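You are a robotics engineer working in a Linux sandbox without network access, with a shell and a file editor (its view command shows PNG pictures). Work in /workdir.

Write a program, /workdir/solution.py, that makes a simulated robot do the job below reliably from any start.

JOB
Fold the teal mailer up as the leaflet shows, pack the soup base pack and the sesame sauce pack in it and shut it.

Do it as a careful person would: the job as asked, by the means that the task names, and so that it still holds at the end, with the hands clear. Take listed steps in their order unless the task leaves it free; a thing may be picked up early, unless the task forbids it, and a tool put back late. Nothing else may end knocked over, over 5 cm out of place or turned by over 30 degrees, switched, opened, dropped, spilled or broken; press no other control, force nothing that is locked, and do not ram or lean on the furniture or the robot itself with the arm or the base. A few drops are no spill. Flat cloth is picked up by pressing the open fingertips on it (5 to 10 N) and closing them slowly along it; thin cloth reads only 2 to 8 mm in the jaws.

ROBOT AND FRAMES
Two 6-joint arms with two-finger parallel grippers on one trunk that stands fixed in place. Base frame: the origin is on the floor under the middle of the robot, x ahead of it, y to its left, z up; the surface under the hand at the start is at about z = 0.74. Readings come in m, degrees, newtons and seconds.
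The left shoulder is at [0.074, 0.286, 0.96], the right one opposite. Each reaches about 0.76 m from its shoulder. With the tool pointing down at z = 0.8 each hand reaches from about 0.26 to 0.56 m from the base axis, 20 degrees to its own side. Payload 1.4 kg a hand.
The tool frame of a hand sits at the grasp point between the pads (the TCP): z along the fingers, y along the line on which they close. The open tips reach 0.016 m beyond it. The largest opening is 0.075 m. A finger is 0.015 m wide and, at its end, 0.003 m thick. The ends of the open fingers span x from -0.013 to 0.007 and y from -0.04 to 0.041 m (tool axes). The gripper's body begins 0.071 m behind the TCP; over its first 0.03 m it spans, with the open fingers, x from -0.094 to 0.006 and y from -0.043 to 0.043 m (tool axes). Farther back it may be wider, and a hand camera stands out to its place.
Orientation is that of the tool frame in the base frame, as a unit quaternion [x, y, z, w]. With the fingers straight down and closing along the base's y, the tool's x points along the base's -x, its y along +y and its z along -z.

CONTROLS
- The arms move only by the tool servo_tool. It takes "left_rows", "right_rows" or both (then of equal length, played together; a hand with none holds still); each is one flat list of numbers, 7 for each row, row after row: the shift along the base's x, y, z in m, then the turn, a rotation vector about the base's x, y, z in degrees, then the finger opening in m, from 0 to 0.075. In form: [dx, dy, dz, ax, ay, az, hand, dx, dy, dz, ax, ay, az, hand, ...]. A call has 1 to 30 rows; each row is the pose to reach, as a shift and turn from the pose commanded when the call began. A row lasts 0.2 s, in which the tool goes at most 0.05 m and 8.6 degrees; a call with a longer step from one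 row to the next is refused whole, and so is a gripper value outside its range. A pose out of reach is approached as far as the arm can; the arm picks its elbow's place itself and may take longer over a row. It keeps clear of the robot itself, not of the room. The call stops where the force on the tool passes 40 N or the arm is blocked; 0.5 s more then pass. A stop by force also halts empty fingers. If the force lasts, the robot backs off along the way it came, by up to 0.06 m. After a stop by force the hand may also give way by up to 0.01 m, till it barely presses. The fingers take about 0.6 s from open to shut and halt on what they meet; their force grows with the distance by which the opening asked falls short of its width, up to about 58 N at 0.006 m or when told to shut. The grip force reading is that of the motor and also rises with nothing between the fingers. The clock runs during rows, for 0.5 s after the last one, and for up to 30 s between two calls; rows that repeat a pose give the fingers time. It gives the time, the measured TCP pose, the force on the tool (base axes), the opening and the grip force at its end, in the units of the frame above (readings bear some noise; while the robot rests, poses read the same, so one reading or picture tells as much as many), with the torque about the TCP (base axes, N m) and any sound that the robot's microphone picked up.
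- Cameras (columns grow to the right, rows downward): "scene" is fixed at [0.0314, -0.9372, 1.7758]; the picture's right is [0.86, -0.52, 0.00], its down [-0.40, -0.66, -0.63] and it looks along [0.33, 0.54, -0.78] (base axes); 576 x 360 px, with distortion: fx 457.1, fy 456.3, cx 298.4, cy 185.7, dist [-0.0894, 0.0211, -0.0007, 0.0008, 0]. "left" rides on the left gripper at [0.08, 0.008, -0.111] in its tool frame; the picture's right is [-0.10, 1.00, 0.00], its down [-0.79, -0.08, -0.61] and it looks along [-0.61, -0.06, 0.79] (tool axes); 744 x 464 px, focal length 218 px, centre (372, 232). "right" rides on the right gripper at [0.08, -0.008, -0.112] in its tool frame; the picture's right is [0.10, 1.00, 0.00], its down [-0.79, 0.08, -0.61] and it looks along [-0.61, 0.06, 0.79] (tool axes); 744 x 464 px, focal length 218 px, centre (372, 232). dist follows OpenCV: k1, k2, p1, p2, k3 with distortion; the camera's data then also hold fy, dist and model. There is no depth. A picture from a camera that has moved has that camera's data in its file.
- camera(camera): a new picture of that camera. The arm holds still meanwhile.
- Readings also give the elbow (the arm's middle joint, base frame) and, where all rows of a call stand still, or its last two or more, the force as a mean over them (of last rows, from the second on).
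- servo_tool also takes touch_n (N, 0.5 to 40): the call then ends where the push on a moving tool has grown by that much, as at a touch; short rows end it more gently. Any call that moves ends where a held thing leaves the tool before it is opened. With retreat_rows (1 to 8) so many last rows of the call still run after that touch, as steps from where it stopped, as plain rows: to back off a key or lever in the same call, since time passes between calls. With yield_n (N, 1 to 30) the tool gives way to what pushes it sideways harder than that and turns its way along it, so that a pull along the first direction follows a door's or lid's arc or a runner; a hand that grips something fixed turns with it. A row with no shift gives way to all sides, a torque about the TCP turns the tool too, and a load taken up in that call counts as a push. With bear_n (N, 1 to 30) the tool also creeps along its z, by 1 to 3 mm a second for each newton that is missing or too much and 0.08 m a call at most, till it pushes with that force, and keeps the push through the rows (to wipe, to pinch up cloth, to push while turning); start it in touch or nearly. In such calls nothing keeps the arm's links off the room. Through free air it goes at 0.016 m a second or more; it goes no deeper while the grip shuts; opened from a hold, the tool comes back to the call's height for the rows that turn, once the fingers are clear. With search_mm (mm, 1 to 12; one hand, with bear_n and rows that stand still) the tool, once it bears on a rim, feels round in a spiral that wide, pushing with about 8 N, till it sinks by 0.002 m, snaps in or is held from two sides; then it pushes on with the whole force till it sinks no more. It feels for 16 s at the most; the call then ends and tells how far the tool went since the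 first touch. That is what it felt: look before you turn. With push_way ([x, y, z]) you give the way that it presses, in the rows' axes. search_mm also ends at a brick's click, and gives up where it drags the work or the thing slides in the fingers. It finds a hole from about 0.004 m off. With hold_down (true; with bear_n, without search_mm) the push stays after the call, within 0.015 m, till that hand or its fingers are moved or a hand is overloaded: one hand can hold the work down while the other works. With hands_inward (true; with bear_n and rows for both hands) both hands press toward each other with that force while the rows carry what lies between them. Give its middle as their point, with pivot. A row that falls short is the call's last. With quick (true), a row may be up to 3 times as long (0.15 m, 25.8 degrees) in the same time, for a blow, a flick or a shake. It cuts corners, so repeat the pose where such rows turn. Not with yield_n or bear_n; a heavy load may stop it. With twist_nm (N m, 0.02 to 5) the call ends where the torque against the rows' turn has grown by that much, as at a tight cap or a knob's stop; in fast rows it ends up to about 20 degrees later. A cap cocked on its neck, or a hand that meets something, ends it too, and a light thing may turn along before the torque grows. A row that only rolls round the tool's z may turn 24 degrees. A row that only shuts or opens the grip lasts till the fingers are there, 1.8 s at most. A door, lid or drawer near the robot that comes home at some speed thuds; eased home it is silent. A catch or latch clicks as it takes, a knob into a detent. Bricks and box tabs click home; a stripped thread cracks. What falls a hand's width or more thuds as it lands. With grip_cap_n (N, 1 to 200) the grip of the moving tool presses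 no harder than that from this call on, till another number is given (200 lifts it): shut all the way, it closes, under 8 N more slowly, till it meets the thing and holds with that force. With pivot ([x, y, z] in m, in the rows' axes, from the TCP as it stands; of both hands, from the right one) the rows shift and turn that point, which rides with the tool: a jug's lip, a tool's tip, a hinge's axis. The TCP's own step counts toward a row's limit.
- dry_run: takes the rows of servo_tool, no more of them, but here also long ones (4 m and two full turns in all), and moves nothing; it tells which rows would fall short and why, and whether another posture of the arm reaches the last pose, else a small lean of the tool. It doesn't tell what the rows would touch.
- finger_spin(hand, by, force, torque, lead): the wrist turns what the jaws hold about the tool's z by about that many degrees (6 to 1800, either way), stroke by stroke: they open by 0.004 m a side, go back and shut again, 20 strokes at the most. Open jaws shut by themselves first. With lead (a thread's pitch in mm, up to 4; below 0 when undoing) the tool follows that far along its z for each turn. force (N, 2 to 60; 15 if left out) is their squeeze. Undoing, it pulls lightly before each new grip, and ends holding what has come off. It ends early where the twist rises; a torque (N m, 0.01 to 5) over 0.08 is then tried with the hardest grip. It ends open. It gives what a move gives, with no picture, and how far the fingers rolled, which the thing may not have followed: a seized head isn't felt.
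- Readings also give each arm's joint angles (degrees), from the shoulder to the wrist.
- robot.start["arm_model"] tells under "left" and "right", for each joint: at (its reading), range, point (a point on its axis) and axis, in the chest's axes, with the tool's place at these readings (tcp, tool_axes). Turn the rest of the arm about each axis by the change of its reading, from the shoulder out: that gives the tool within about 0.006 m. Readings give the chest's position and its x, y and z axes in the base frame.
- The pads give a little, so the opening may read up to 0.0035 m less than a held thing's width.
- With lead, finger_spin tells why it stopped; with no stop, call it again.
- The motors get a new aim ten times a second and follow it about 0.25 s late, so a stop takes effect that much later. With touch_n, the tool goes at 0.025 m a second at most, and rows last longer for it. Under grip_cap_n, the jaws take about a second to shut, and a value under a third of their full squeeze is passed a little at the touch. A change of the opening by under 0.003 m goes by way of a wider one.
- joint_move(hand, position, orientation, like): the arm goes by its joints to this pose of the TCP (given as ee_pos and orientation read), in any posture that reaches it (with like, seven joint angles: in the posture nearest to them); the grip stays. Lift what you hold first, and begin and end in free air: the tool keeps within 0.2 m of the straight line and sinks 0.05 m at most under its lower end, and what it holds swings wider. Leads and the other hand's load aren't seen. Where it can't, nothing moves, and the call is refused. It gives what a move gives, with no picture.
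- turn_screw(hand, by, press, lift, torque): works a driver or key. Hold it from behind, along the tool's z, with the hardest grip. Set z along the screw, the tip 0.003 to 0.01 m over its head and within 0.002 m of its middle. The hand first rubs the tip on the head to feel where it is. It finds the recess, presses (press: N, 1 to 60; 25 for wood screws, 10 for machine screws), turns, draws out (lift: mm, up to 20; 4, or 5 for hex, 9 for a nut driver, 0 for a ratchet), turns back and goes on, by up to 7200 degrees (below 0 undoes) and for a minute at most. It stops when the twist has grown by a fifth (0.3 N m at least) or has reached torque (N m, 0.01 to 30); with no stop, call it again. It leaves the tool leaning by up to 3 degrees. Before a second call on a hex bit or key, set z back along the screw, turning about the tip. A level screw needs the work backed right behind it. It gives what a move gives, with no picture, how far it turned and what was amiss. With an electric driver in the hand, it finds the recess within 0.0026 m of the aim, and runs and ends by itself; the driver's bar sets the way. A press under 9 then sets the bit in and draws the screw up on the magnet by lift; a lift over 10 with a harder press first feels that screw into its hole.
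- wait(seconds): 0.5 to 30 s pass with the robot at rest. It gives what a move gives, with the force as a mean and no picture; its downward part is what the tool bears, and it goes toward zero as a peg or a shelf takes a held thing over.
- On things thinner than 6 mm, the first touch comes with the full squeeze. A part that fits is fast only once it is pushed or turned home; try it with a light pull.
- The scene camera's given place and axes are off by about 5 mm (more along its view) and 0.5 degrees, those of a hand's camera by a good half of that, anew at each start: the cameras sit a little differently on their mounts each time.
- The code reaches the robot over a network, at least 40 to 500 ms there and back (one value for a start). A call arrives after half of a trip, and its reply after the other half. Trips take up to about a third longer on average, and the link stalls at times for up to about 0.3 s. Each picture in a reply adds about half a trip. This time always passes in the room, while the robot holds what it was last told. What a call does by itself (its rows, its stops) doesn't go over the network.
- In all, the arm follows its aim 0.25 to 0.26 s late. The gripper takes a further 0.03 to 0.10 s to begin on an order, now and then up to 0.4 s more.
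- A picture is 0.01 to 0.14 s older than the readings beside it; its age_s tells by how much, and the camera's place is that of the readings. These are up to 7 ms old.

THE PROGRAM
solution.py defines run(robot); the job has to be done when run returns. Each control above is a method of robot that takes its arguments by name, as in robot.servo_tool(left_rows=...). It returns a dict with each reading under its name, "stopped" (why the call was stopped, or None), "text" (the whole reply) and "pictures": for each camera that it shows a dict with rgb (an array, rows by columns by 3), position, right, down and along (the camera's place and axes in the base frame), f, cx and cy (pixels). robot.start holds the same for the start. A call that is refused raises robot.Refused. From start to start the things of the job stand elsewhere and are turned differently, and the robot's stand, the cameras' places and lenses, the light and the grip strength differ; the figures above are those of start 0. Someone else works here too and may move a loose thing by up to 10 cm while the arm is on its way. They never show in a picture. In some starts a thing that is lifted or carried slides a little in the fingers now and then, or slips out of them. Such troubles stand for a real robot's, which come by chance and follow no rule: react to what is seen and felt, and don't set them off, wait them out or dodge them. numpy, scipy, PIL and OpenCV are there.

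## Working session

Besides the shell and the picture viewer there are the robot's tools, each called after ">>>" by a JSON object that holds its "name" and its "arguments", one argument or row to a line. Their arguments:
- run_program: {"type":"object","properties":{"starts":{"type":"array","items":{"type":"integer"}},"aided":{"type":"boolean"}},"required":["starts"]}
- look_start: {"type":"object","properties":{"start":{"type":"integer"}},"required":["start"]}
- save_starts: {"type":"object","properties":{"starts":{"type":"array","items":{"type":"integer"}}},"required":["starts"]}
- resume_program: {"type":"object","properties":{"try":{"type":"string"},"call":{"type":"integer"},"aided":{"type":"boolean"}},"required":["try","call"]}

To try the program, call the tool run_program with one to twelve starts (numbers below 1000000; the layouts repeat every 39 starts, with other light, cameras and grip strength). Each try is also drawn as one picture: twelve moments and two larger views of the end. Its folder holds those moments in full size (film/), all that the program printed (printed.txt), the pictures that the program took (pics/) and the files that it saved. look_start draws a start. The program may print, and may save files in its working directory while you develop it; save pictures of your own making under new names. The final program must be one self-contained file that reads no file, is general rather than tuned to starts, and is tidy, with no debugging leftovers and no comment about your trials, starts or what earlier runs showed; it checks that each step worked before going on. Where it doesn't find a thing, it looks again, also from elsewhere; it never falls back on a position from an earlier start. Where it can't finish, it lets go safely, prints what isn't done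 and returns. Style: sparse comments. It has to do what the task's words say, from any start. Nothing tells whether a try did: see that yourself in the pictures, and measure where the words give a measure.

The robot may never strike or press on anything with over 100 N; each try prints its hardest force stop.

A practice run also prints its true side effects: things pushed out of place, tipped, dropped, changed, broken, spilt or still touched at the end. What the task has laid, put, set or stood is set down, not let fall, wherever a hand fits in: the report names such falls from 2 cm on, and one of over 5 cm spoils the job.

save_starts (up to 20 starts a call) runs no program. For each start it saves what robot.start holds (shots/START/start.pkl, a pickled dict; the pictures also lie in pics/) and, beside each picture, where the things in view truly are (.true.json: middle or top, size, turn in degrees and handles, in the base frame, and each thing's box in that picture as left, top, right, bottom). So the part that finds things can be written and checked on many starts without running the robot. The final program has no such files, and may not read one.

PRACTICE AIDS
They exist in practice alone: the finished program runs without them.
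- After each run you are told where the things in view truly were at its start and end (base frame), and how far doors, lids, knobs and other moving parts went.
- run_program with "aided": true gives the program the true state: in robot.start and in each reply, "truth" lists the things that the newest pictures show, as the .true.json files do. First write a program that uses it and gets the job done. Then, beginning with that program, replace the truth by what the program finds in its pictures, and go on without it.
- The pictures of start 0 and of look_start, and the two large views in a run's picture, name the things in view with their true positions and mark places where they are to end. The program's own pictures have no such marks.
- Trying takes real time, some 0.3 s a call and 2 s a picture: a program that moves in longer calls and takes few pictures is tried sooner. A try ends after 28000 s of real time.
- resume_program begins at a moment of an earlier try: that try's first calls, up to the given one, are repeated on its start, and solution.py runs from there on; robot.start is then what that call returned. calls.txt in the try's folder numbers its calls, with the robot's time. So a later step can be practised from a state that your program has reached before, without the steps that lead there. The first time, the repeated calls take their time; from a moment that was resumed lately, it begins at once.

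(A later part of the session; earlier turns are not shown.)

>>> {"name": "run_program", "arguments": {
  "starts": [200,203,206,209,212,215,218,221,224,227,230,233]
}}

```text
start 200: the program ran to its end; ended at 1301 s after 630 calls; force stops 0; side effects: none; picture: runs/082_start200/film.png
truly, at the start (base frame, m): teal mailer middle [0.42, -0.143, 0.741], turned -68.0 degrees; soup base pack middle [0.476, 0.146, 0.748], turned 4.0 degrees; teal mailer inside top [0.424, -0.141, 0.743], turned -68.0 degrees; sesame sauce pack middle [0.607, 0.154, 0.748], turned 41.0 degrees; teal mailer left front ear middle [0.306, -0.073, 0.741], turned to -0.0 degrees (shut 90.0, open 0.0); teal mailer front wall middle [0.345, -0.173, 0.741], turned to 0.0 degrees (shut 90.0, open 0.0); teal mailer left outer wall middle [0.376, -0.033, 0.741], turned to -0.0 degrees (shut 90.0, open 0.0); teal mailer left wall top middle [0.363, -0.003, 0.741], turned to -0.0 degrees (shut 90.0, open 0.0); teal mailer left inner wall middle [0.351, 0.027, 0.741], turned to -0.0 degrees (shut 90.0, open 0.0); teal mailer right front ear middle [0.386, -0.272, 0.741], turned to -0.0 degrees (shut 90.0, open 0.0); teal mailer left back ear middle [0.453, -0.013, 0.741], turned to 0.0 degrees (shut 90.0, open 0.0); teal mailer back wall middle [0.495, -0.112, 0.741], turned to -0.0 degrees (shut 90.0, open 0.0); teal mailer right outer wall middle [0.464, -0.252, 0.741], turned to -0.0 degrees (shut 90.0, open 0.0); teal mailer right wall top middle [0.476, -0.283, 0.741], turned to -0.0 degrees (shut 90.0, open 0.0); teal mailer right back ear middle [0.534, -0.213, 0.741], turned to 0.0 degrees (shut 90.0, open 0.0); teal mailer right inner wall middle [0.488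, -0.312, 0.741], turned to -0.0 degrees (shut 90.0, open 0.0)
truly, at the end (base frame, m): teal mailer middle [0.408, -0.047, 0.741], turned -96.0 degrees; teal mailer right wall top middle [0.398, -0.132, 0.801], turned to 80.0 degrees (shut 90.0, open 0.0); teal mailer left wall top middle [0.417, 0.037, 0.801], turned to 81.6 degrees (shut 90.0, open 0.0); teal mailer right front ear middle [0.366, -0.128, 0.772], turned to 89.4 degrees (shut 90.0, open 0.0); teal mailer left front ear middle [0.385, 0.041, 0.772], turned to 89.4 degrees (shut 90.0, open 0.0); teal mailer right lid wing middle [0.4, -0.124, 0.777], turned to 89.0 degrees (shut 90.0, open 0.0); teal mailer right inner wall middle [0.399, -0.128, 0.773], turned to 99.2 degrees (shut 90.0, open 0.0); teal mailer right outer wall middle [0.398, -0.135, 0.771], turned to 89.6 degrees (shut 90.0, open 0.0); teal mailer left lid wing middle [0.417, 0.029, 0.777], turned to 89.0 degrees (shut 90.0, open 0.0); teal mailer left inner wall middle [0.417, 0.034, 0.773], turned to 97.6 degrees (shut 90.0, open 0.0); teal mailer left outer wall middle [0.417, 0.041, 0.771], turned to 89.6 degrees (shut 90.0, open 0.0); teal mailer lid middle [0.408, -0.047, 0.798], turned to 91.4 degrees (shut 90.0, open 0.0); teal mailer front wall middle [0.353, -0.041, 0.771], turned to 83.5 degrees (shut 90.0, open 0.0); teal mailer tuck flap middle [0.359, -0.042, 0.77], turned to 88.0 degrees (shut 90.0, open 0.0); teal mailer back wall middle [0.458, -0.053, 0.771], turned to 91.3 degrees (shut 90.0, open 0.0)
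truly, parts that move: teal mailer left front ear turns from 90 (shut) to 0 (open) degrees: -0 at the start, -10.6 to 147.4 on the way, 89.4 at the end; teal mailer front wall turns from 90 (shut) to 0 (open) degrees: 0 at the start, -0.1 to 141.6 on the way, 83.5 at the end; teal mailer left outer wall turns from 90 (shut) to 0 (open) degrees: -0 at the start, -0.1 to 90.4 on the way, 89.6 at the end; teal mailer left wall top turns from 90 (shut) to 0 (open) degrees: -0 at the start, -0.2 to 98 on the way, 81.6 at the end; teal mailer left inner wall turns from 90 (shut) to 0 (open) degrees: -0 at the start, -0 to 108 on the way, 97.6 at the end; teal mailer right front ear turns from 90 (shut) to 0 (open) degrees: -0 at the start, -10.6 to 147.8 on the way, 89.4 at the end; teal mailer left back ear turns from 90 (shut) to 0 (open) degrees: 0 at the start, -4.3 to 142 on the way, 89.4 at the end; teal mailer back wall turns from 90 (shut) to 0 (open) degrees: -0 at the start, -0 to 91.3 on the way, 91.3 at the end
The mailer is folded, packed and shut.

start 203: the program ran to its end; ended at 1209 s after 622 calls; force stops 0; side effects: none; picture: runs/082_start203/film.png
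truly, at the start (base frame, m): teal mailer middle [0.345, -0.004, 0.741], turned -82.0 degrees; soup base pack middle [0.333, 0.25, 0.748], turned -176.0 degrees; teal mailer inside top [0.348, -0.003, 0.743], turned -82.0 degrees; sesame sauce pack middle [0.499, 0.216, 0.748], turned 120.0 degrees; teal mailer left inner wall middle [0.32, 0.177, 0.741], turned to -0.0 degrees (shut 90.0, open 0.0); teal mailer left wall top middle [0.324, 0.146, 0.741], turned to -0.0 degrees (shut 90.0, open 0.0); teal mailer front wall middle [0.265, -0.015, 0.741], turned to 0.0 degrees (shut 90.0, open 0.0); teal mailer right front ear middle [0.28, -0.121, 0.741], turned to -0.0 degrees (shut 90.0, open 0.0); teal mailer left outer wall middle [0.329, 0.113, 0.741], turned to -0.0 degrees (shut 90.0, open 0.0); teal mailer right outer wall middle [0.36, -0.121, 0.741], turned to -0.0 degrees (shut 90.0, open 0.0); teal mailer left front ear middle [0.251, 0.092, 0.741], turned to -0.0 degrees (shut 90.0, open 0.0); teal mailer left back ear middle [0.409, 0.113, 0.741], turned to 0.0 degrees (shut 90.0, open 0.0); teal mailer right wall top middle [0.365, -0.153, 0.741], turned to -0.0 degrees (shut 90.0, open 0.0); teal mailer right inner wall middle [0.369, -0.185, 0.741], turned to -0.0 degrees (shut 90.0, open 0.0); teal mailer back wall middle [0.425, 0.007, 0.741], turned to -0.0 degrees (shut 90.0, open 0.0); teal mailer right back ear middle [0.438, -0.1, 0.741], turned to 0.0 degrees (shut 90.0, open 0.0)
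truly, at the end (base frame, m): teal mailer left wall top middle [0.402, 0.046, 0.801], turned to 80.1 degrees (shut 90.0, open 0.0); teal mailer right wall top middle [0.396, -0.124, 0.801], turned to 80.5 degrees (shut 90.0, open 0.0); teal mailer left front ear middle [0.37, 0.047, 0.772], turned to 89.4 degrees (shut 90.0, open 0.0); teal mailer left lid wing middle [0.403, 0.038, 0.777], turned to 89.0 degrees (shut 90.0, open 0.0); teal mailer right front ear middle [0.364, -0.123, 0.772], turned to 89.4 degrees (shut 90.0, open 0.0); teal mailer left inner wall middle [0.402, 0.042, 0.773], turned to 99.1 degrees (shut 90.0, open 0.0); teal mailer left outer wall middle [0.402, 0.049, 0.771], turned to 89.6 degrees (shut 90.0, open 0.0); teal mailer right lid wing middle [0.397, -0.115, 0.777], turned to 93.4 degrees (shut 90.0, open 0.0); teal mailer right inner wall middle [0.396, -0.121, 0.773], turned to 98.7 degrees (shut 90.0, open 0.0); teal mailer right outer wall middle [0.396, -0.128, 0.771], turned to 89.6 degrees (shut 90.0, open 0.0); teal mailer lid middle [0.399, -0.039, 0.798], turned to 91.4 degrees (shut 90.0, open 0.0); teal mailer front wall middle [0.344, -0.037, 0.771], turned to 83.7 degrees (shut 90.0, open 0.0); teal mailer tuck flap middle [0.35, -0.037, 0.77], turned to 88.1 degrees (shut 90.0, open 0.0); teal mailer back wall middle [0.45, -0.041, 0.771], turned to 91.3 degrees (shut 90.0, open 0.0); leaflet middle [0.732, 0.002, 0.873], turned -81.0 degrees
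truly, parts that move: teal mailer left inner wall turns from 90 (shut) to 0 (open) degrees: -0 at the start, -0.4 to 108 on the way, 99.1 at the end; teal mailer left wall top turns from 90 (shut) to 0 (open) degrees: -0 at the start, -0.8 to 97.4 on the way, 80.1 at the end; teal mailer front wall turns from 90 (shut) to 0 (open) degrees: 0 at the start, 0 to 141.9 on the way, 83.7 at the end; teal mailer right front ear turns from 90 (shut) to 0 (open) degrees: -0 at the start, -11.4 to 146.5 on the way, 89.4 at the end; teal mailer left outer wall turns from 90 (shut) to 0 (open) degrees: -0 at the start, -0.4 to 90.4 on the way, 89.6 at the end; teal mailer right outer wall turns from 90 (shut) to 0 (open) degrees: -0 at the start, -0 to 90.4 on the way, 89.6 at the end; teal mailer left front ear turns from 90 (shut) to 0 (open) degrees: -0 at the start, -11.4 to 150.6 on the way, 89.4 at the end; teal mailer left back ear turns from 90 (shut) to 0 (open) degrees: 0 at the start, -4.4 to 142.2 on the way, 89.4 at the end
The mailer is folded, packed and shut.

start 206: the program ran to its end; ended at 1396 s after 621 calls; force stops 0; side effects: none; picture: runs/082_start206/film.png
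truly, at the start (base frame, m): teal mailer middle [0.357, -0.139, 0.741], turned 179.0 degrees; soup base pack middle [0.253, 0.03, 0.748], turned 7.0 degrees; teal mailer inside top [0.357, -0.143, 0.743], turned 179.0 degrees; sesame sauce pack middle [0.548, 0.082, 0.748], turned 137.0 degrees; teal mailer back wall middle [0.355, -0.22, 0.741], turned to -0.0 degrees (shut 90.0, open 0.0); teal mailer right back ear middle [0.248, -0.216, 0.741], turned to 0.0 degrees (shut 90.0, open 0.0); teal mailer lid middle [0.353, -0.299, 0.741], turned to -0.0 degrees (shut 90.0, open 0.0); teal mailer left back ear middle [0.463, -0.221, 0.741], turned to 0.0 degrees (shut 90.0, open 0.0); teal mailer right outer wall middle [0.239, -0.136, 0.741], turned to -0.0 degrees (shut 90.0, open 0.0); teal mailer right lid wing middle [0.255, -0.297, 0.741], turned to 0.0 degrees (shut 90.0, open 0.0); teal mailer front wall middle [0.359, -0.058, 0.741], turned to 0.0 degrees (shut 90.0, open 0.0); teal mailer left outer wall middle [0.475, -0.142, 0.741], turned to -0.0 degrees (shut 90.0, open 0.0); teal mailer left lid wing middle [0.452, -0.302, 0.741], turned to 0.0 degrees (shut 90.0, open 0.0); teal mailer right wall top middle [0.207, -0.135, 0.741], turned to -0.0 degrees (shut 90.0, open 0.0); teal mailer right front ear middle [0.252, -0.056, 0.741], turned to -0.0 degrees (shut 90.0, open 0.0); teal mailer tuck flap middle [0.351, -0.375, 0.741], turned to -0.0 degrees (shut 90.0, open 0.0)
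truly, at the end (base frame, m): teal mailer right wall top middle [0.415, -0.122, 0.801], turned to 79.3 degrees (shut 90.0, open 0.0); teal mailer left wall top middle [0.429, 0.048, 0.801], turned to 78.7 degrees (shut 90.0, open 0.0); teal mailer left front ear middle [0.397, 0.05, 0.772], turned to 89.4 degrees (shut 90.0, open 0.0); teal mailer right front ear middle [0.383, -0.119, 0.772], turned to 89.4 degrees (shut 90.0, open 0.0); teal mailer right lid wing middle [0.416, -0.114, 0.777], turned to 90.0 degrees (shut 90.0, open 0.0); teal mailer right inner wall middle [0.415, -0.118, 0.773], turned to 99.9 degrees (shut 90.0, open 0.0); teal mailer right outer wall middle [0.414, -0.125, 0.771], turned to 89.6 degrees (shut 90.0, open 0.0); teal mailer left lid wing middle [0.429, 0.04, 0.777], turned to 89.4 degrees (shut 90.0, open 0.0); teal mailer left inner wall middle [0.429, 0.044, 0.773], turned to 100.4 degrees (shut 90.0, open 0.0); teal mailer left outer wall middle [0.429, 0.051, 0.771], turned to 89.6 degrees (shut 90.0, open 0.0); teal mailer lid middle [0.422, -0.037, 0.798], turned to 91.3 degrees (shut 90.0, open 0.0); teal mailer front wall middle [0.367, -0.033, 0.771], turned to 83.6 degrees (shut 90.0, open 0.0); teal mailer tuck flap middle [0.373, -0.033, 0.77], turned to 88.0 degrees (shut 90.0, open 0.0); teal mailer back wall middle [0.472, -0.042, 0.771], turned to 91.3 degrees (shut 90.0, open 0.0); leaflet middle [0.743, -0.176, 0.873], turned -98.0 degrees
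truly, parts that move: teal mailer back wall turns from 90 (shut) to 0 (open) degrees: -0 at the start, -0 to 91.3 on the way, 91.3 at the end; teal mailer right back ear turns from 90 (shut) to 0 (open) degrees: 0 at the start, -1.1 to 146.7 on the way, 89.5 at the end; teal mailer lid turns from 90 (shut) to 0 (open) degrees: -0 at the start, -0.6 to 91.4 on the way, 91.3 at the end; teal mailer left back ear turns from 90 (shut) to 0 (open) degrees: 0 at the start, -4.3 to 142.1 on the way, 89.5 at the end; teal mailer right outer wall turns from 90 (shut) to 0 (open) degrees: -0 at the start, -0 to 90.4 on the way, 89.6 at the end; teal mailer right lid wing turns from 90 (shut) to 0 (open) degrees: 0 at the start, -0.1 to 154.7 on the way, 90 at the end; teal mailer front wall turns from 90 (shut) to 0 (open) degrees: 0 at the start, -0.1 to 141.5 on the way, 83.6 at the end; teal mailer left outer wall turns from 90 (shut) to 0 (open) degrees: -0 at the start, -0.1 to 90.4 on the way, 89.6 at the end
The mailer is folded, packed and shut.

start 209: the program ran to its end; ended at 1433 s after 613 calls; force stops 0; side effects: none; picture: runs/082_start209/film.png
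truly, at the start (base frame, m): teal mailer middle [0.342, -0.126, 0.741], turned -67.0 degrees; soup base pack middle [0.349, 0.14, 0.748], turned -9.0 degrees; teal mailer inside top [0.345, -0.124, 0.743], turned -67.0 degrees; sesame sauce pack middle [0.649, 0.102, 0.748], turned 94.0 degrees; teal mailer right front ear middle [0.31, -0.256, 0.741], turned to -0.0 degrees (shut 90.0, open 0.0); teal mailer right outer wall middle [0.387, -0.235, 0.741], turned to -0.0 degrees (shut 90.0, open 0.0); teal mailer right wall top middle [0.4, -0.265, 0.741], turned to -0.0 degrees (shut 90.0, open 0.0); teal mailer front wall middle [0.267, -0.157, 0.741], turned to 0.0 degrees (shut 90.0, open 0.0); teal mailer left inner wall middle [0.271, 0.042, 0.741], turned to -0.0 degrees (shut 90.0, open 0.0); teal mailer right inner wall middle [0.413, -0.294, 0.741], turned to -0.0 degrees (shut 90.0, open 0.0); teal mailer left wall top middle [0.283, 0.013, 0.741], turned to -0.0 degrees (shut 90.0, open 0.0); teal mailer right back ear middle [0.457, -0.194, 0.741], turned to 0.0 degrees (shut 90.0, open 0.0); teal mailer left back ear middle [0.373, 0.004, 0.741], turned to 0.0 degrees (shut 90.0, open 0.0); teal mailer back wall middle [0.416, -0.094, 0.741], turned to -0.0 degrees (shut 90.0, open 0.0); teal mailer left outer wall middle [0.296, -0.017, 0.741], turned to -0.0 degrees (shut 90.0, open 0.0); teal mailer left lid wing middle [0.451, 0.027, 0.741], turned to 0.0 degrees (shut 90.0, open 0.0)
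truly, at the end (base frame, m): teal mailer middle [0.425, -0.045, 0.741], turned -94.0 degrees; teal mailer right wall top middle [0.42, -0.13, 0.801], turned to 80.9 degrees (shut 90.0, open 0.0); teal mailer left wall top middle [0.431, 0.04, 0.801], turned to 80.9 degrees (shut 90.0, open 0.0); teal mailer right front ear middle [0.387, -0.128, 0.772], turned to 89.4 degrees (shut 90.0, open 0.0); teal mailer left front ear middle [0.398, 0.042, 0.772], turned to 89.4 degrees (shut 90.0, open 0.0); teal mailer right lid wing middle [0.421, -0.122, 0.777], turned to 89.0 degrees (shut 90.0, open 0.0); teal mailer right inner wall middle [0.42, -0.126, 0.773], turned to 98.3 degrees (shut 90.0, open 0.0); teal mailer right outer wall middle [0.419, -0.133, 0.771], turned to 89.6 degrees (shut 90.0, open 0.0); teal mailer left lid wing middle [0.431, 0.032, 0.777], turned to 89.0 degrees (shut 90.0, open 0.0); teal mailer left inner wall middle [0.43, 0.037, 0.773], turned to 98.3 degrees (shut 90.0, open 0.0); teal mailer left outer wall middle [0.431, 0.044, 0.771], turned to 89.6 degrees (shut 90.0, open 0.0); teal mailer lid middle [0.425, -0.045, 0.798], turned to 91.4 degrees (shut 90.0, open 0.0); teal mailer front wall middle [0.37, -0.041, 0.77], turned to 83.4 degrees (shut 90.0, open 0.0); teal mailer tuck flap middle [0.376, -0.041, 0.77], turned to 88.0 degrees (shut 90.0, open 0.0); teal mailer back wall middle [0.476, -0.048, 0.771], turned to 91.3 degrees (shut 90.0, open 0.0); leaflet middle [0.782, -0.179, 0.873], turned -88.0 degrees
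truly, parts that move: teal mailer right front ear turns from 90 (shut) to 0 (open) degrees: -0 at the start, -12.4 to 146.4 on the way, 89.4 at the end; teal mailer right outer wall turns from 90 (shut) to 0 (open) degrees: -0 at the start, -0 to 90.4 on the way, 89.6 at the end; teal mailer right wall top turns from 90 (shut) to 0 (open) degrees: -0 at the start, -0.1 to 98 on the way, 80.9 at the end; teal mailer front wall turns from 90 (shut) to 0 (open) degrees: 0 at the start, 0 to 142.4 on the way, 83.4 at the end; teal mailer left inner wall turns from 90 (shut) to 0 (open) degrees: -0 at the start, -0 to 108.2 on the way, 98.3 at the end; teal mailer right inner wall turns from 90 (shut) to 0 (open) degrees: -0 at the start, -0 to 105.9 on the way, 98.3 at the end; teal mailer left wall top turns from 90 (shut) to 0 (open) degrees: -0 at the start, -0.1 to 98.1 on the way, 80.9 at the end; teal mailer right back ear turns from 90 (shut) to 0 (open) degrees: 0 at the start, -1 to 147.7 on the way, 89.5 at the end
The mailer is folded, packed and shut.

start 212: the program ran to its end; ended at 919 s after 426 calls; force stops 0; side effects: none; picture: runs/082_start212/film.png
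truly, at the start (base frame, m): teal mailer middle [0.346, -0.146, 0.741], turned -32.0 degrees; soup base pack middle [0.252, 0.226, 0.748], turned -80.0 degrees; teal mailer inside top [0.348, -0.143, 0.743], turned -32.0 degrees; sesame sauce pack middle [0.424, 0.203, 0.748], turned 108.0 degrees; teal mailer front wall middle [0.304, -0.215, 0.741], turned to 0.0 degrees (shut 90.0, open 0.0); teal mailer back wall middle [0.389, -0.077, 0.741], turned to -0.0 degrees (shut 90.0, open 0.0); teal mailer right outer wall middle [0.446, -0.209, 0.741], turned to -0.0 degrees (shut 90.0, open 0.0); teal mailer right front ear middle [0.395, -0.27, 0.741], turned to -0.0 degrees (shut 90.0, open 0.0); teal mailer right back ear middle [0.48, -0.135, 0.741], turned to 0.0 degrees (shut 90.0, open 0.0); teal mailer right wall top middle [0.474, -0.226, 0.741], turned to -0.0 degrees (shut 90.0, open 0.0); teal mailer left outer wall middle [0.246, -0.084, 0.741], turned to -0.0 degrees (shut 90.0, open 0.0); teal mailer left front ear middle [0.213, -0.157, 0.741], turned to -0.0 degrees (shut 90.0, open 0.0); teal mailer left back ear middle [0.297, -0.022, 0.741], turned to 0.0 degrees (shut 90.0, open 0.0); teal mailer right inner wall middle [0.501, -0.243, 0.741], turned to -0.0 degrees (shut 90.0, open 0.0); teal mailer left wall top middle [0.218, -0.066, 0.741], turned to -0.0 degrees (shut 90.0, open 0.0); teal mailer lid middle [0.431, -0.01, 0.741], turned to -0.0 degrees (shut 90.0, open 0.0)
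truly, at the end (base frame, m): teal mailer middle [0.327, -0.012, 0.749], turned -135.0 degrees; soup base pack middle [0.416, -0.44, 0.748], turned 158.0 degrees; teal mailer inside top [0.33, -0.015, 0.75], turned -135.0 degrees; sesame sauce pack middle [0.534, -0.394, 0.748], turned 168.0 degrees; teal mailer left front ear middle [0.365, 0.101, 0.785], turned to -0.8 degrees (shut 90.0, open 0.0); teal mailer front wall middle [0.29, 0.024, 0.786], turned to 80.7 degrees (shut 90.0, open 0.0); teal mailer right front ear middle [0.215, -0.052, 0.785], turned to -0.8 degrees (shut 90.0, open 0.0); teal mailer right back ear middle [0.308, -0.144, 0.742], turned to 0.1 degrees (shut 90.0, open 0.0); teal mailer right wall top middle [0.221, -0.119, 0.749], turned to -0.0 degrees (shut 90.0, open 0.0); teal mailer right outer wall middle [0.244, -0.096, 0.749], turned to 0.0 degrees (shut 90.0, open 0.0); teal mailer right inner wall middle [0.199, -0.142, 0.749], turned to 0.2 degrees (shut 90.0, open 0.0); teal mailer right lid wing middle [0.372, -0.194, 0.742], turned to 0.3 degrees (shut 90.0, open 0.0); teal mailer left outer wall middle [0.409, 0.072, 0.749], turned to -0.0 degrees (shut 90.0, open 0.0); teal mailer left wall top middle [0.432, 0.096, 0.749], turned to -0.2 degrees (shut 90.0, open 0.0); teal mailer back wall middle [0.384, -0.068, 0.742], turned to 9.4 degrees (shut 90.0, open 0.0); teal mailer left inner wall middle [0.455, 0.118, 0.749], turned to 0.1 degrees (shut 90.0, open 0.0)
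truly, parts that move: teal mailer front wall turns from 90 (shut) to 0 (open) degrees: 0 at the start, 0 to 142 on the way, 80.7 at the end; teal mailer back wall turns from 90 (shut) to 0 (open) degrees: -0 at the start, -0 to 34.4 on the way, 9.4 at the end; teal mailer right outer wall turns from 90 (shut) to 0 (open) degrees: -0 at the start, -0.1 to 0.3 on the way, 0 at the end; teal mailer right front ear turns from 90 (shut) to 0 (open) degrees: -0 at the start, -11.4 to -0 on the way, -0.8 at the end; teal mailer right back ear turns from 90 (shut) to 0 (open) degrees: 0 at the start, 0 to 0.1 on the way, 0.1 at the end; teal mailer right wall top turns from 90 (shut) to 0 (open) degrees: -0 at the start, -0.9 to -0 on the way, -0 at the end; teal mailer left outer wall turns from 90 (shut) to 0 (open) degrees: -0 at the start, -0.1 to 0.3 on the way, -0 at the end; teal mailer left front ear turns from 90 (shut) to 0 (open) degrees: -0 at the start, -11.4 to -0 on the way, -0.8 at the end
Not done: could not raise the back wall (it did not work in several tries); the steps after that are left undone too.

start 215: the program ran to its end; ended at 1237 s after 656 calls; force stops 0; side effects: none; picture: runs/082_start215/film.png
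truly, at the start (base frame, m): teal mailer middle [0.456, -0.192, 0.741], turned -11.0 degrees; soup base pack middle [0.323, 0.039, 0.748], turned 47.0 degrees; teal mailer inside top [0.457, -0.188, 0.743], turned -11.0 degrees; sesame sauce pack middle [0.508, 0.105, 0.748], turned -175.0 degrees; teal mailer left inner wall middle [0.277, -0.156, 0.741], turned to -0.0 degrees (shut 90.0, open 0.0); teal mailer left wall top middle [0.308, -0.163, 0.741], turned to -0.0 degrees (shut 90.0, open 0.0); teal mailer left outer wall middle [0.341, -0.169, 0.741], turned to -0.0 degrees (shut 90.0, open 0.0); teal mailer left front ear middle [0.335, -0.249, 0.741], turned to -0.0 degrees (shut 90.0, open 0.0); teal mailer left back ear middle [0.366, -0.093, 0.741], turned to 0.0 degrees (shut 90.0, open 0.0); teal mailer front wall middle [0.441, -0.271, 0.741], turned to 0.0 degrees (shut 90.0, open 0.0); teal mailer left lid wing middle [0.391, -0.015, 0.741], turned to 0.0 degrees (shut 90.0, open 0.0); teal mailer back wall middle [0.472, -0.112, 0.741], turned to -0.0 degrees (shut 90.0, open 0.0); teal mailer lid middle [0.487, -0.035, 0.741], turned to -0.0 degrees (shut 90.0, open 0.0); teal mailer right front ear middle [0.546, -0.291, 0.741], turned to -0.0 degrees (shut 90.0, open 0.0); teal mailer right outer wall middle [0.572, -0.215, 0.741], turned to -0.0 degrees (shut 90.0, open 0.0); teal mailer right back ear middle [0.577, -0.135, 0.741], turned to 0.0 degrees (shut 90.0, open 0.0)
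truly, at the end (base frame, m): teal mailer right wall top middle [0.427, -0.131, 0.801], turned to 80.5 degrees (shut 90.0, open 0.0); teal mailer left wall top middle [0.437, 0.039, 0.801], turned to 79.0 degrees (shut 90.0, open 0.0); teal mailer left front ear middle [0.406, 0.041, 0.772], turned to 89.4 degrees (shut 90.0, open 0.0); teal mailer right front ear middle [0.395, -0.129, 0.772], turned to 89.4 degrees (shut 90.0, open 0.0); teal mailer left lid wing middle [0.438, 0.031, 0.777], turned to 89.0 degrees (shut 90.0, open 0.0); teal mailer right lid wing middle [0.428, -0.123, 0.777], turned to 89.6 degrees (shut 90.0, open 0.0); teal mailer left inner wall middle [0.437, 0.035, 0.773], turned to 100.2 degrees (shut 90.0, open 0.0); teal mailer left outer wall middle [0.438, 0.042, 0.771], turned to 89.6 degrees (shut 90.0, open 0.0); teal mailer right inner wall middle [0.427, -0.128, 0.773], turned to 98.7 degrees (shut 90.0, open 0.0); teal mailer right outer wall middle [0.426, -0.135, 0.771], turned to 89.6 degrees (shut 90.0, open 0.0); teal mailer lid middle [0.432, -0.046, 0.798], turned to 91.4 degrees (shut 90.0, open 0.0); teal mailer front wall middle [0.378, -0.043, 0.771], turned to 84.1 degrees (shut 90.0, open 0.0); teal mailer tuck flap middle [0.383, -0.043, 0.77], turned to 88.1 degrees (shut 90.0, open 0.0); teal mailer back wall middle [0.483, -0.05, 0.771], turned to 91.3 degrees (shut 90.0, open 0.0)
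truly, parts that move: teal mailer left inner wall turns from 90 (shut) to 0 (open) degrees: -0 at the start, -0 to 111.8 on the way, 100.2 at the end; teal mailer left wall top turns from 90 (shut) to 0 (open) degrees: -0 at the start, -0.2 to 96.8 on the way, 79 at the end; teal mailer left outer wall turns from 90 (shut) to 0 (open) degrees: -0 at the start, -0.1 to 90.4 on the way, 89.6 at the end; teal mailer left front ear turns from 90 (shut) to 0 (open) degrees: -0 at the start, -10.1 to 147 on the way, 89.4 at the end; teal mailer left back ear turns from 90 (shut) to 0 (open) degrees: 0 at the start, -4.1 to 142.2 on the way, 89.4 at the end; teal mailer front wall turns from 90 (shut) to 0 (open) degrees: 0 at the start, -0.1 to 141.3 on the way, 84.1 at the end; teal mailer left lid wing turns from 90 (shut) to 0 (open) degrees: 0 at the start, 0 to 148.5 on the way, 89 at the end; teal mailer back wall turns from 90 (shut) to 0 (open) degrees: -0 at the start, -0.1 to 91.3 on the way, 91.3 at the end
Trying to put the soup base pack in: the soup base pack lies elsewhere
Trying to put the sesame sauce pack in: stopped in row 11 (right hand): the held thing left the tool; the commanded pose is now the measured one
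The mailer is folded, packed and shut.

start 218: the program ran to its end; ended at 1305 s after 622 calls; force stops 0; side effects: none; picture: runs/082_start218/film.png
truly, at the start (base frame, m): teal mailer middle [0.373, -0.156, 0.741], turned -100.0 degrees; soup base pack middle [0.322, 0.146, 0.748], turned 165.0 degrees; teal mailer inside top [0.377, -0.156, 0.743], turned -100.0 degrees; sesame sauce pack middle [0.503, 0.069, 0.748], turned 110.0 degrees; teal mailer right front ear middle [0.276, -0.248, 0.741], turned to -0.0 degrees (shut 90.0, open 0.0); teal mailer right outer wall middle [0.353, -0.272, 0.741], turned to -0.0 degrees (shut 90.0, open 0.0); teal mailer front wall middle [0.294, -0.142, 0.741], turned to 0.0 degrees (shut 90.0, open 0.0); teal mailer right wall top middle [0.347, -0.304, 0.741], turned to -0.0 degrees (shut 90.0, open 0.0); teal mailer right inner wall middle [0.341, -0.336, 0.741], turned to -0.0 degrees (shut 90.0, open 0.0); teal mailer right back ear middle [0.433, -0.276, 0.741], turned to 0.0 degrees (shut 90.0, open 0.0); teal mailer back wall middle [0.453, -0.17, 0.741], turned to -0.0 degrees (shut 90.0, open 0.0); teal mailer left front ear middle [0.314, -0.036, 0.741], turned to -0.0 degrees (shut 90.0, open 0.0); teal mailer left outer wall middle [0.394, -0.04, 0.741], turned to -0.0 degrees (shut 90.0, open 0.0); teal mailer right lid wing middle [0.514, -0.281, 0.741], turned to 0.0 degrees (shut 90.0, open 0.0); teal mailer lid middle [0.531, -0.184, 0.741], turned to -0.0 degrees (shut 90.0, open 0.0); teal mailer left back ear middle [0.47, -0.064, 0.741], turned to 0.0 degrees (shut 90.0, open 0.0)
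truly, at the end (base frame, m): teal mailer middle [0.432, -0.052, 0.741], turned -95.0 degrees; teal mailer right wall top middle [0.424, -0.137, 0.801], turned to 81.3 degrees (shut 90.0, open 0.0); teal mailer left wall top middle [0.44, 0.033, 0.801], turned to 80.3 degrees (shut 90.0, open 0.0); teal mailer left front ear middle [0.407, 0.036, 0.772], turned to 89.4 degrees (shut 90.0, open 0.0); teal mailer right front ear middle [0.392, -0.134, 0.772], turned to 89.4 degrees (shut 90.0, open 0.0); teal mailer right lid wing middle [0.426, -0.129, 0.777], turned to 89.3 degrees (shut 90.0, open 0.0); teal mailer left lid wing middle [0.44, 0.025, 0.777], turned to 90.1 degrees (shut 90.0, open 0.0); teal mailer right outer wall middle [0.424, -0.14, 0.771], turned to 89.6 degrees (shut 90.0, open 0.0); teal mailer right inner wall middle [0.425, -0.133, 0.773], turned to 98.0 degrees (shut 90.0, open 0.0); teal mailer left inner wall middle [0.439, 0.029, 0.773], turned to 98.9 degrees (shut 90.0, open 0.0); teal mailer left outer wall middle [0.44, 0.036, 0.771], turned to 89.6 degrees (shut 90.0, open 0.0); teal mailer lid middle [0.432, -0.052, 0.798], turned to 91.4 degrees (shut 90.0, open 0.0); teal mailer front wall middle [0.377, -0.047, 0.771], turned to 83.4 degrees (shut 90.0, open 0.0); teal mailer tuck flap middle [0.383, -0.048, 0.77], turned to 88.0 degrees (shut 90.0, open 0.0); teal mailer back wall middle [0.483, -0.057, 0.771], turned to 91.3 degrees (shut 90.0, open 0.0); leaflet middle [0.771, -0.106, 0.873], turned -90.0 degrees
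truly, parts that move: teal mailer right front ear turns from 90 (shut) to 0 (open) degrees: -0 at the start, -10.5 to 148.6 on the way, 89.4 at the end; teal mailer right outer wall turns from 90 (shut) to 0 (open) degrees: -0 at the start, -0 to 90.4 on the way, 89.6 at the end; teal mailer front wall turns from 90 (shut) to 0 (open) degrees: 0 at the start, 0 to 141.5 on the way, 83.4 at the end; teal mailer right wall top turns from 90 (shut) to 0 (open) degrees: -0 at the start, -0 to 97.3 on the way, 81.3 at the end; teal mailer right inner wall turns from 90 (shut) to 0 (open) degrees: -0 at the start, -0 to 112.6 on the way, 98 at the end; teal mailer right back ear turns from 90 (shut) to 0 (open) degrees: 0 at the start, -1.1 to 144 on the way, 89.5 at the end; teal mailer back wall turns from 90 (shut) to 0 (open) degrees: -0 at the start, -0 to 91.3 on the way, 91.3 at the end; teal mailer left front ear turns from 90 (shut) to 0 (open) degrees: -0 at the start, -10.5 to 146.8 on the way, 89.4 at the end
Trying to set the packs aside: the sesame sauce pack has been moved
The mailer is folded, packed and shut.

start 221: the program ran to its end; ended at 1238 s after 602 calls; force stops 0; side effects: none; picture: runs/082_start221/film.png
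truly, at the start (base frame, m): teal mailer middle [0.329, -0.124, 0.741], turned -90.0 degrees; soup base pack middle [0.205, 0.155, 0.748], turned -46.0 degrees; teal mailer inside top [0.333, -0.124, 0.743], turned -90.0 degrees; sesame sauce pack middle [0.463, 0.152, 0.748], turned 119.0 degrees; teal mailer front wall middle [0.248, -0.125, 0.741], turned to 0.0 degrees (shut 90.0, open 0.0); teal mailer back wall middle [0.41, -0.124, 0.741], turned to -0.0 degrees (shut 90.0, open 0.0); teal mailer right outer wall middle [0.33, -0.242, 0.741], turned to -0.0 degrees (shut 90.0, open 0.0); teal mailer right front ear middle [0.25, -0.233, 0.741], turned to -0.0 degrees (shut 90.0, open 0.0); teal mailer left outer wall middle [0.328, -0.006, 0.741], turned to -0.0 degrees (shut 90.0, open 0.0); teal mailer left front ear middle [0.248, -0.018, 0.741], turned to -0.0 degrees (shut 90.0, open 0.0); teal mailer right back ear middle [0.409, -0.231, 0.741], turned to 0.0 degrees (shut 90.0, open 0.0); teal mailer left back ear middle [0.407, -0.016, 0.741], turned to 0.0 degrees (shut 90.0, open 0.0); teal mailer right wall top middle [0.33, -0.275, 0.741], turned to -0.0 degrees (shut 90.0, open 0.0); teal mailer left wall top middle [0.328, 0.026, 0.741], turned to -0.0 degrees (shut 90.0, open 0.0); teal mailer right inner wall middle [0.33, -0.307, 0.741], turned to -0.0 degrees (shut 90.0, open 0.0); teal mailer lid middle [0.489, -0.123, 0.741], turned to -0.0 degrees (shut 90.0, open 0.0)
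truly, at the end (base frame, m): teal mailer middle [0.421, -0.051, 0.741], turned -95.0 degrees; teal mailer left wall top middle [0.428, 0.034, 0.801], turned to 79.1 degrees (shut 90.0, open 0.0); teal mailer right wall top middle [0.414, -0.135, 0.801], turned to 79.0 degrees (shut 90.0, open 0.0); teal mailer left front ear middle [0.395, 0.037, 0.772], turned to 89.4 degrees (shut 90.0, open 0.0); teal mailer right front ear middle [0.381, -0.133, 0.772], turned to 89.4 degrees (shut 90.0, open 0.0); teal mailer left lid wing middle [0.428, 0.026, 0.777], turned to 89.2 degrees (shut 90.0, open 0.0); teal mailer right lid wing middle [0.415, -0.128, 0.777], turned to 89.7 degrees (shut 90.0, open 0.0); teal mailer left inner wall middle [0.427, 0.031, 0.773], turned to 100.0 degrees (shut 90.0, open 0.0); teal mailer left outer wall middle [0.428, 0.038, 0.771], turned to 89.6 degrees (shut 90.0, open 0.0); teal mailer right inner wall middle [0.414, -0.132, 0.773], turned to 100.2 degrees (shut 90.0, open 0.0); teal mailer right outer wall middle [0.413, -0.139, 0.771], turned to 89.6 degrees (shut 90.0, open 0.0); teal mailer lid middle [0.421, -0.051, 0.798], turned to 91.3 degrees (shut 90.0, open 0.0); teal mailer front wall middle [0.366, -0.046, 0.77], turned to 83.0 degrees (shut 90.0, open 0.0); teal mailer tuck flap middle [0.372, -0.047, 0.77], turned to 88.0 degrees (shut 90.0, open 0.0); teal mailer back wall middle [0.471, -0.055, 0.771], turned to 91.3 degrees (shut 90.0, open 0.0); leaflet middle [0.704, -0.053, 0.873], turned -92.0 degrees
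truly, parts that move: teal mailer front wall turns from 90 (shut) to 0 (open) degrees: 0 at the start, -0.1 to 141.1 on the way, 83 at the end; teal mailer back wall turns from 90 (shut) to 0 (open) degrees: -0 at the start, -0 to 91.3 on the way, 91.3 at the end; teal mailer right outer wall turns from 90 (shut) to 0 (open) degrees: -0 at the start, -0 to 90.4 on the way, 89.6 at the end; teal mailer right front ear turns from 90 (shut) to 0 (open) degrees: -0 at the start, -9.6 to 149.8 on the way, 89.4 at the end; teal mailer left outer wall turns from 90 (shut) to 0 (open) degrees: -0 at the start, -0.4 to 90.4 on the way, 89.6 at the end; teal mailer left front ear turns from 90 (shut) to 0 (open) degrees: -0 at the start, -9.6 to 146.4 on the way, 89.4 at the end; teal mailer right back ear turns from 90 (shut) to 0 (open) degrees: 0 at the start, -1 to 142 on the way, 89.5 at the end; teal mailer left back ear turns from 90 (shut) to 0 (open) degrees: 0 at the start, -4.7 to 147.4 on the way, 89.4 at the end
The mailer is folded, packed and shut.

start 224: the program ran to its end; ended at 1209 s after 606 calls; force stops 0; side effects: none; picture: runs/082_start224/film.png
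truly, at the start (base frame, m): teal mailer middle [0.414, -0.173, 0.741], turned -129.0 degrees; soup base pack middle [0.439, 0.144, 0.748], turned -66.0 degrees; teal mailer inside top [0.417, -0.176, 0.743], turned -129.0 degrees; sesame sauce pack middle [0.589, 0.162, 0.748], turned 160.0 degrees; teal mailer front wall middle [0.352, -0.122, 0.741], turned to 0.0 degrees (shut 90.0, open 0.0); teal mailer right front ear middle [0.285, -0.206, 0.741], turned to -0.0 degrees (shut 90.0, open 0.0); teal mailer right outer wall middle [0.34, -0.265, 0.741], turned to -0.0 degrees (shut 90.0, open 0.0); teal mailer right wall top middle [0.319, -0.29, 0.741], turned to -0.0 degrees (shut 90.0, open 0.0); teal mailer left front ear middle [0.42, -0.039, 0.741], turned to -0.0 degrees (shut 90.0, open 0.0); teal mailer right inner wall middle [0.299, -0.315, 0.741], turned to -0.0 degrees (shut 90.0, open 0.0); teal mailer right back ear middle [0.408, -0.307, 0.741], turned to 0.0 degrees (shut 90.0, open 0.0); teal mailer back wall middle [0.477, -0.224, 0.741], turned to -0.0 degrees (shut 90.0, open 0.0); teal mailer left outer wall middle [0.489, -0.082, 0.741], turned to -0.0 degrees (shut 90.0, open 0.0); teal mailer left wall top middle [0.51, -0.056, 0.741], turned to -0.0 degrees (shut 90.0, open 0.0); teal mailer left back ear middle [0.544, -0.14, 0.741], turned to 0.0 degrees (shut 90.0, open 0.0); teal mailer left inner wall middle [0.53, -0.031, 0.741], turned to -0.0 degrees (shut 90.0, open 0.0)
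truly, at the end (base frame, m): teal mailer right wall top middle [0.41, -0.123, 0.801], turned to 78.7 degrees (shut 90.0, open 0.0); teal mailer left wall top middle [0.419, 0.048, 0.801], turned to 79.2 degrees (shut 90.0, open 0.0); teal mailer left front ear middle [0.387, 0.049, 0.772], turned to 89.4 degrees (shut 90.0, open 0.0); teal mailer right front ear middle [0.378, -0.121, 0.772], turned to 89.4 degrees (shut 90.0, open 0.0); teal mailer left lid wing middle [0.42, 0.04, 0.777], turned to 89.0 degrees (shut 90.0, open 0.0); teal mailer right lid wing middle [0.411, -0.115, 0.777], turned to 89.4 degrees (shut 90.0, open 0.0); teal mailer left inner wall middle [0.419, 0.044, 0.773], turned to 100.0 degrees (shut 90.0, open 0.0); teal mailer right inner wall middle [0.41, -0.119, 0.773], turned to 100.5 degrees (shut 90.0, open 0.0); teal mailer right outer wall middle [0.41, -0.126, 0.771], turned to 89.6 degrees (shut 90.0, open 0.0); teal mailer left outer wall middle [0.42, 0.051, 0.771], turned to 89.6 degrees (shut 90.0, open 0.0); teal mailer lid middle [0.415, -0.038, 0.798], turned to 91.4 degrees (shut 90.0, open 0.0); teal mailer front wall middle [0.36, -0.034, 0.77], turned to 83.3 degrees (shut 90.0, open 0.0); teal mailer tuck flap middle [0.366, -0.035, 0.77], turned to 88.0 degrees (shut 90.0, open 0.0); teal mailer back wall middle [0.465, -0.04, 0.771], turned to 91.3 degrees (shut 90.0, open 0.0)
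truly, parts that move: teal mailer front wall turns from 90 (shut) to 0 (open) degrees: 0 at the start, 0 to 140.8 on the way, 83.3 at the end; teal mailer right front ear turns from 90 (shut) to 0 (open) degrees: -0 at the start, -8.9 to 147.8 on the way, 89.4 at the end; teal mailer right outer wall turns from 90 (shut) to 0 (open) degrees: -0 at the start, -0.2 to 90.4 on the way, 89.6 at the end; teal mailer right wall top turns from 90 (shut) to 0 (open) degrees: -0 at the start, -0.1 to 94.1 on the way, 78.7 at the end; teal mailer left front ear turns from 90 (shut) to 0 (open) degrees: -0 at the start, -8.9 to 148.1 on the way, 89.4 at the end; teal mailer right inner wall turns from 90 (shut) to 0 (open) degrees: -0 at the start, -0 to 111.9 on the way, 100.5 at the end; teal mailer right back ear turns from 90 (shut) to 0 (open) degrees: 0 at the start, -1.1 to 143.5 on the way, 89.5 at the end; teal mailer back wall turns from 90 (shut) to 0 (open) degrees: -0 at the start, -0 to 91.3 on the way, 91.3 at the end
The mailer is folded, packed and shut.

start 227: the program ran to its end; ended at 1166 s after 609 calls; force stops 0; side effects: none; picture: runs/082_start227/film.png
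truly, at the start (base frame, m): teal mailer middle [0.376, -0.065, 0.741], turned -99.0 degrees; soup base pack middle [0.566, 0.142, 0.748], turned -176.0 degrees; teal mailer inside top [0.38, -0.066, 0.743], turned -99.0 degrees; sesame sauce pack middle [0.378, 0.19, 0.748], turned -26.0 degrees; teal mailer front wall middle [0.297, -0.053, 0.741], turned to 0.0 degrees (shut 90.0, open 0.0); teal mailer right front ear middle [0.281, -0.159, 0.741], turned to -0.0 degrees (shut 90.0, open 0.0); teal mailer right outer wall middle [0.358, -0.182, 0.741], turned to -0.0 degrees (shut 90.0, open 0.0); teal mailer right wall top middle [0.353, -0.214, 0.741], turned to -0.0 degrees (shut 90.0, open 0.0); teal mailer back wall middle [0.457, -0.078, 0.741], turned to -0.0 degrees (shut 90.0, open 0.0); teal mailer left front ear middle [0.314, 0.053, 0.741], turned to -0.0 degrees (shut 90.0, open 0.0); teal mailer right back ear middle [0.439, -0.184, 0.741], turned to 0.0 degrees (shut 90.0, open 0.0); teal mailer right inner wall middle [0.348, -0.246, 0.741], turned to 0.0 degrees (shut 90.0, open 0.0); teal mailer left outer wall middle [0.395, 0.051, 0.741], turned to -0.0 degrees (shut 90.0, open 0.0); teal mailer left wall top middle [0.4, 0.084, 0.741], turned to -0.0 degrees (shut 90.0, open 0.0); teal mailer left back ear middle [0.472, 0.029, 0.741], turned to 0.0 degrees (shut 90.0, open 0.0); teal mailer lid middle [0.535, -0.09, 0.741], turned to -0.0 degrees (shut 90.0, open 0.0)
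truly, at the end (base frame, m): teal mailer middle [0.413, -0.04, 0.741], turned -93.0 degrees; teal mailer right wall top middle [0.409, -0.125, 0.801], turned to 81.8 degrees (shut 90.0, open 0.0); teal mailer left wall top middle [0.418, 0.045, 0.801], turned to 79.8 degrees (shut 90.0, open 0.0); teal mailer right front ear middle [0.376, -0.124, 0.772], turned to 89.4 degrees (shut 90.0, open 0.0); teal mailer left front ear middle [0.386, 0.046, 0.772], turned to 89.4 degrees (shut 90.0, open 0.0); teal mailer right lid wing middle [0.41, -0.116, 0.777], turned to 92.3 degrees (shut 90.0, open 0.0); teal mailer right outer wall middle [0.408, -0.129, 0.771], turned to 89.6 degrees (shut 90.0, open 0.0); teal mailer right inner wall middle [0.409, -0.122, 0.773], turned to 97.4 degrees (shut 90.0, open 0.0); teal mailer left lid wing middle [0.419, 0.037, 0.777], turned to 89.0 degrees (shut 90.0, open 0.0); teal mailer left inner wall middle [0.418, 0.041, 0.773], turned to 99.4 degrees (shut 90.0, open 0.0); teal mailer left outer wall middle [0.418, 0.048, 0.771], turned to 89.6 degrees (shut 90.0, open 0.0); teal mailer lid middle [0.414, -0.04, 0.798], turned to 91.4 degrees (shut 90.0, open 0.0); teal mailer front wall middle [0.359, -0.037, 0.771], turned to 83.5 degrees (shut 90.0, open 0.0); teal mailer tuck flap middle [0.364, -0.038, 0.77], turned to 88.0 degrees (shut 90.0, open 0.0); teal mailer back wall middle [0.464, -0.043, 0.771], turned to 91.3 degrees (shut 90.0, open 0.0); leaflet middle [0.782, -0.132, 0.873], turned -98.0 degrees
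truly, parts that move: teal mailer front wall turns from 90 (shut) to 0 (open) degrees: 0 at the start, 0 to 142.1 on the way, 83.5 at the end; teal mailer right front ear turns from 90 (shut) to 0 (open) degrees: -0 at the start, -11.8 to 149 on the way, 89.4 at the end; teal mailer right outer wall turns from 90 (shut) to 0 (open) degrees: -0 at the start, -0 to 90.4 on the way, 89.6 at the end; teal mailer right wall top turns from 90 (shut) to 0 (open) degrees: -0 at the start, -0 to 97.7 on the way, 81.8 at the end; teal mailer back wall turns from 90 (shut) to 0 (open) degrees: -0 at the start, -0 to 91.3 on the way, 91.3 at the end; teal mailer left front ear turns from 90 (shut) to 0 (open) degrees: -0 at the start, -11.8 to 146.4 on the way, 89.4 at the end; teal mailer right back ear turns from 90 (shut) to 0 (open) degrees: 0 at the start, -1 to 141 on the way, 89.5 at the end; teal mailer right inner wall turns from 90 (shut) to 0 (open) degrees: 0 at the start, 0 to 107.7 on the way, 97.4 at the end
The mailer is folded, packed and shut.

start 230: the program ran to its end; ended at 1340 s after 574 calls; force stops 0; side effects: none; picture: runs/082_start230/film.png
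truly, at the start (base frame, m): teal mailer middle [0.288, -0.015, 0.741], turned -105.0 degrees; soup base pack middle [0.54, 0.098, 0.748], turned -164.0 degrees; teal mailer inside top [0.292, -0.016, 0.743], turned -105.0 degrees; sesame sauce pack middle [0.546, 0.198, 0.748], turned -152.0 degrees; teal mailer back wall middle [0.367, -0.036, 0.741], turned to -0.0 degrees (shut 90.0, open 0.0); teal mailer right back ear middle [0.338, -0.139, 0.741], turned to 0.0 degrees (shut 90.0, open 0.0); teal mailer left inner wall middle [0.334, 0.162, 0.741], turned to -0.0 degrees (shut 90.0, open 0.0); teal mailer right outer wall middle [0.258, -0.13, 0.741], turned to -0.0 degrees (shut 90.0, open 0.0); teal mailer left wall top middle [0.326, 0.131, 0.741], turned to -0.0 degrees (shut 90.0, open 0.0); teal mailer right wall top middle [0.25, -0.161, 0.741], turned to -0.0 degrees (shut 90.0, open 0.0); teal mailer lid middle [0.443, -0.056, 0.741], turned to -0.0 degrees (shut 90.0, open 0.0); teal mailer right lid wing middle [0.419, -0.151, 0.741], turned to 0.0 degrees (shut 90.0, open 0.0); teal mailer left outer wall middle [0.318, 0.099, 0.741], turned to -0.0 degrees (shut 90.0, open 0.0); teal mailer front wall middle [0.21, 0.005, 0.741], turned to 0.0 degrees (shut 90.0, open 0.0); teal mailer right front ear middle [0.184, -0.099, 0.741], turned to -0.0 degrees (shut 90.0, open 0.0); teal mailer right inner wall middle [0.242, -0.192, 0.741], turned to -0.0 degrees (shut 90.0, open 0.0)
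truly, at the end (base frame, m): teal mailer right wall top middle [0.416, -0.137, 0.801], turned to 79.9 degrees (shut 90.0, open 0.0); teal mailer left wall top middle [0.435, 0.032, 0.801], turned to 79.8 degrees (shut 90.0, open 0.0); teal mailer left front ear middle [0.403, 0.036, 0.772], turned to 89.4 degrees (shut 90.0, open 0.0); teal mailer right front ear middle [0.384, -0.133, 0.772], turned to 89.4 degrees (shut 90.0, open 0.0); teal mailer right lid wing middle [0.418, -0.129, 0.777], turned to 89.0 degrees (shut 90.0, open 0.0); teal mailer left lid wing middle [0.435, 0.024, 0.777], turned to 89.0 degrees (shut 90.0, open 0.0); teal mailer right inner wall middle [0.416, -0.133, 0.773], turned to 99.3 degrees (shut 90.0, open 0.0); teal mailer right outer wall middle [0.415, -0.14, 0.771], turned to 89.6 degrees (shut 90.0, open 0.0); teal mailer left inner wall middle [0.435, 0.029, 0.773], turned to 99.4 degrees (shut 90.0, open 0.0); teal mailer left outer wall middle [0.436, 0.036, 0.771], turned to 89.6 degrees (shut 90.0, open 0.0); teal mailer lid middle [0.426, -0.052, 0.798], turned to 91.4 degrees (shut 90.0, open 0.0); teal mailer front wall middle [0.371, -0.046, 0.771], turned to 83.8 degrees (shut 90.0, open 0.0); teal mailer tuck flap middle [0.377, -0.047, 0.77], turned to 88.1 degrees (shut 90.0, open 0.0); teal mailer back wall middle [0.476, -0.058, 0.771], turned to 91.3 degrees (shut 90.0, open 0.0); leaflet middle [0.73, -0.094, 0.873], turned -91.0 degrees
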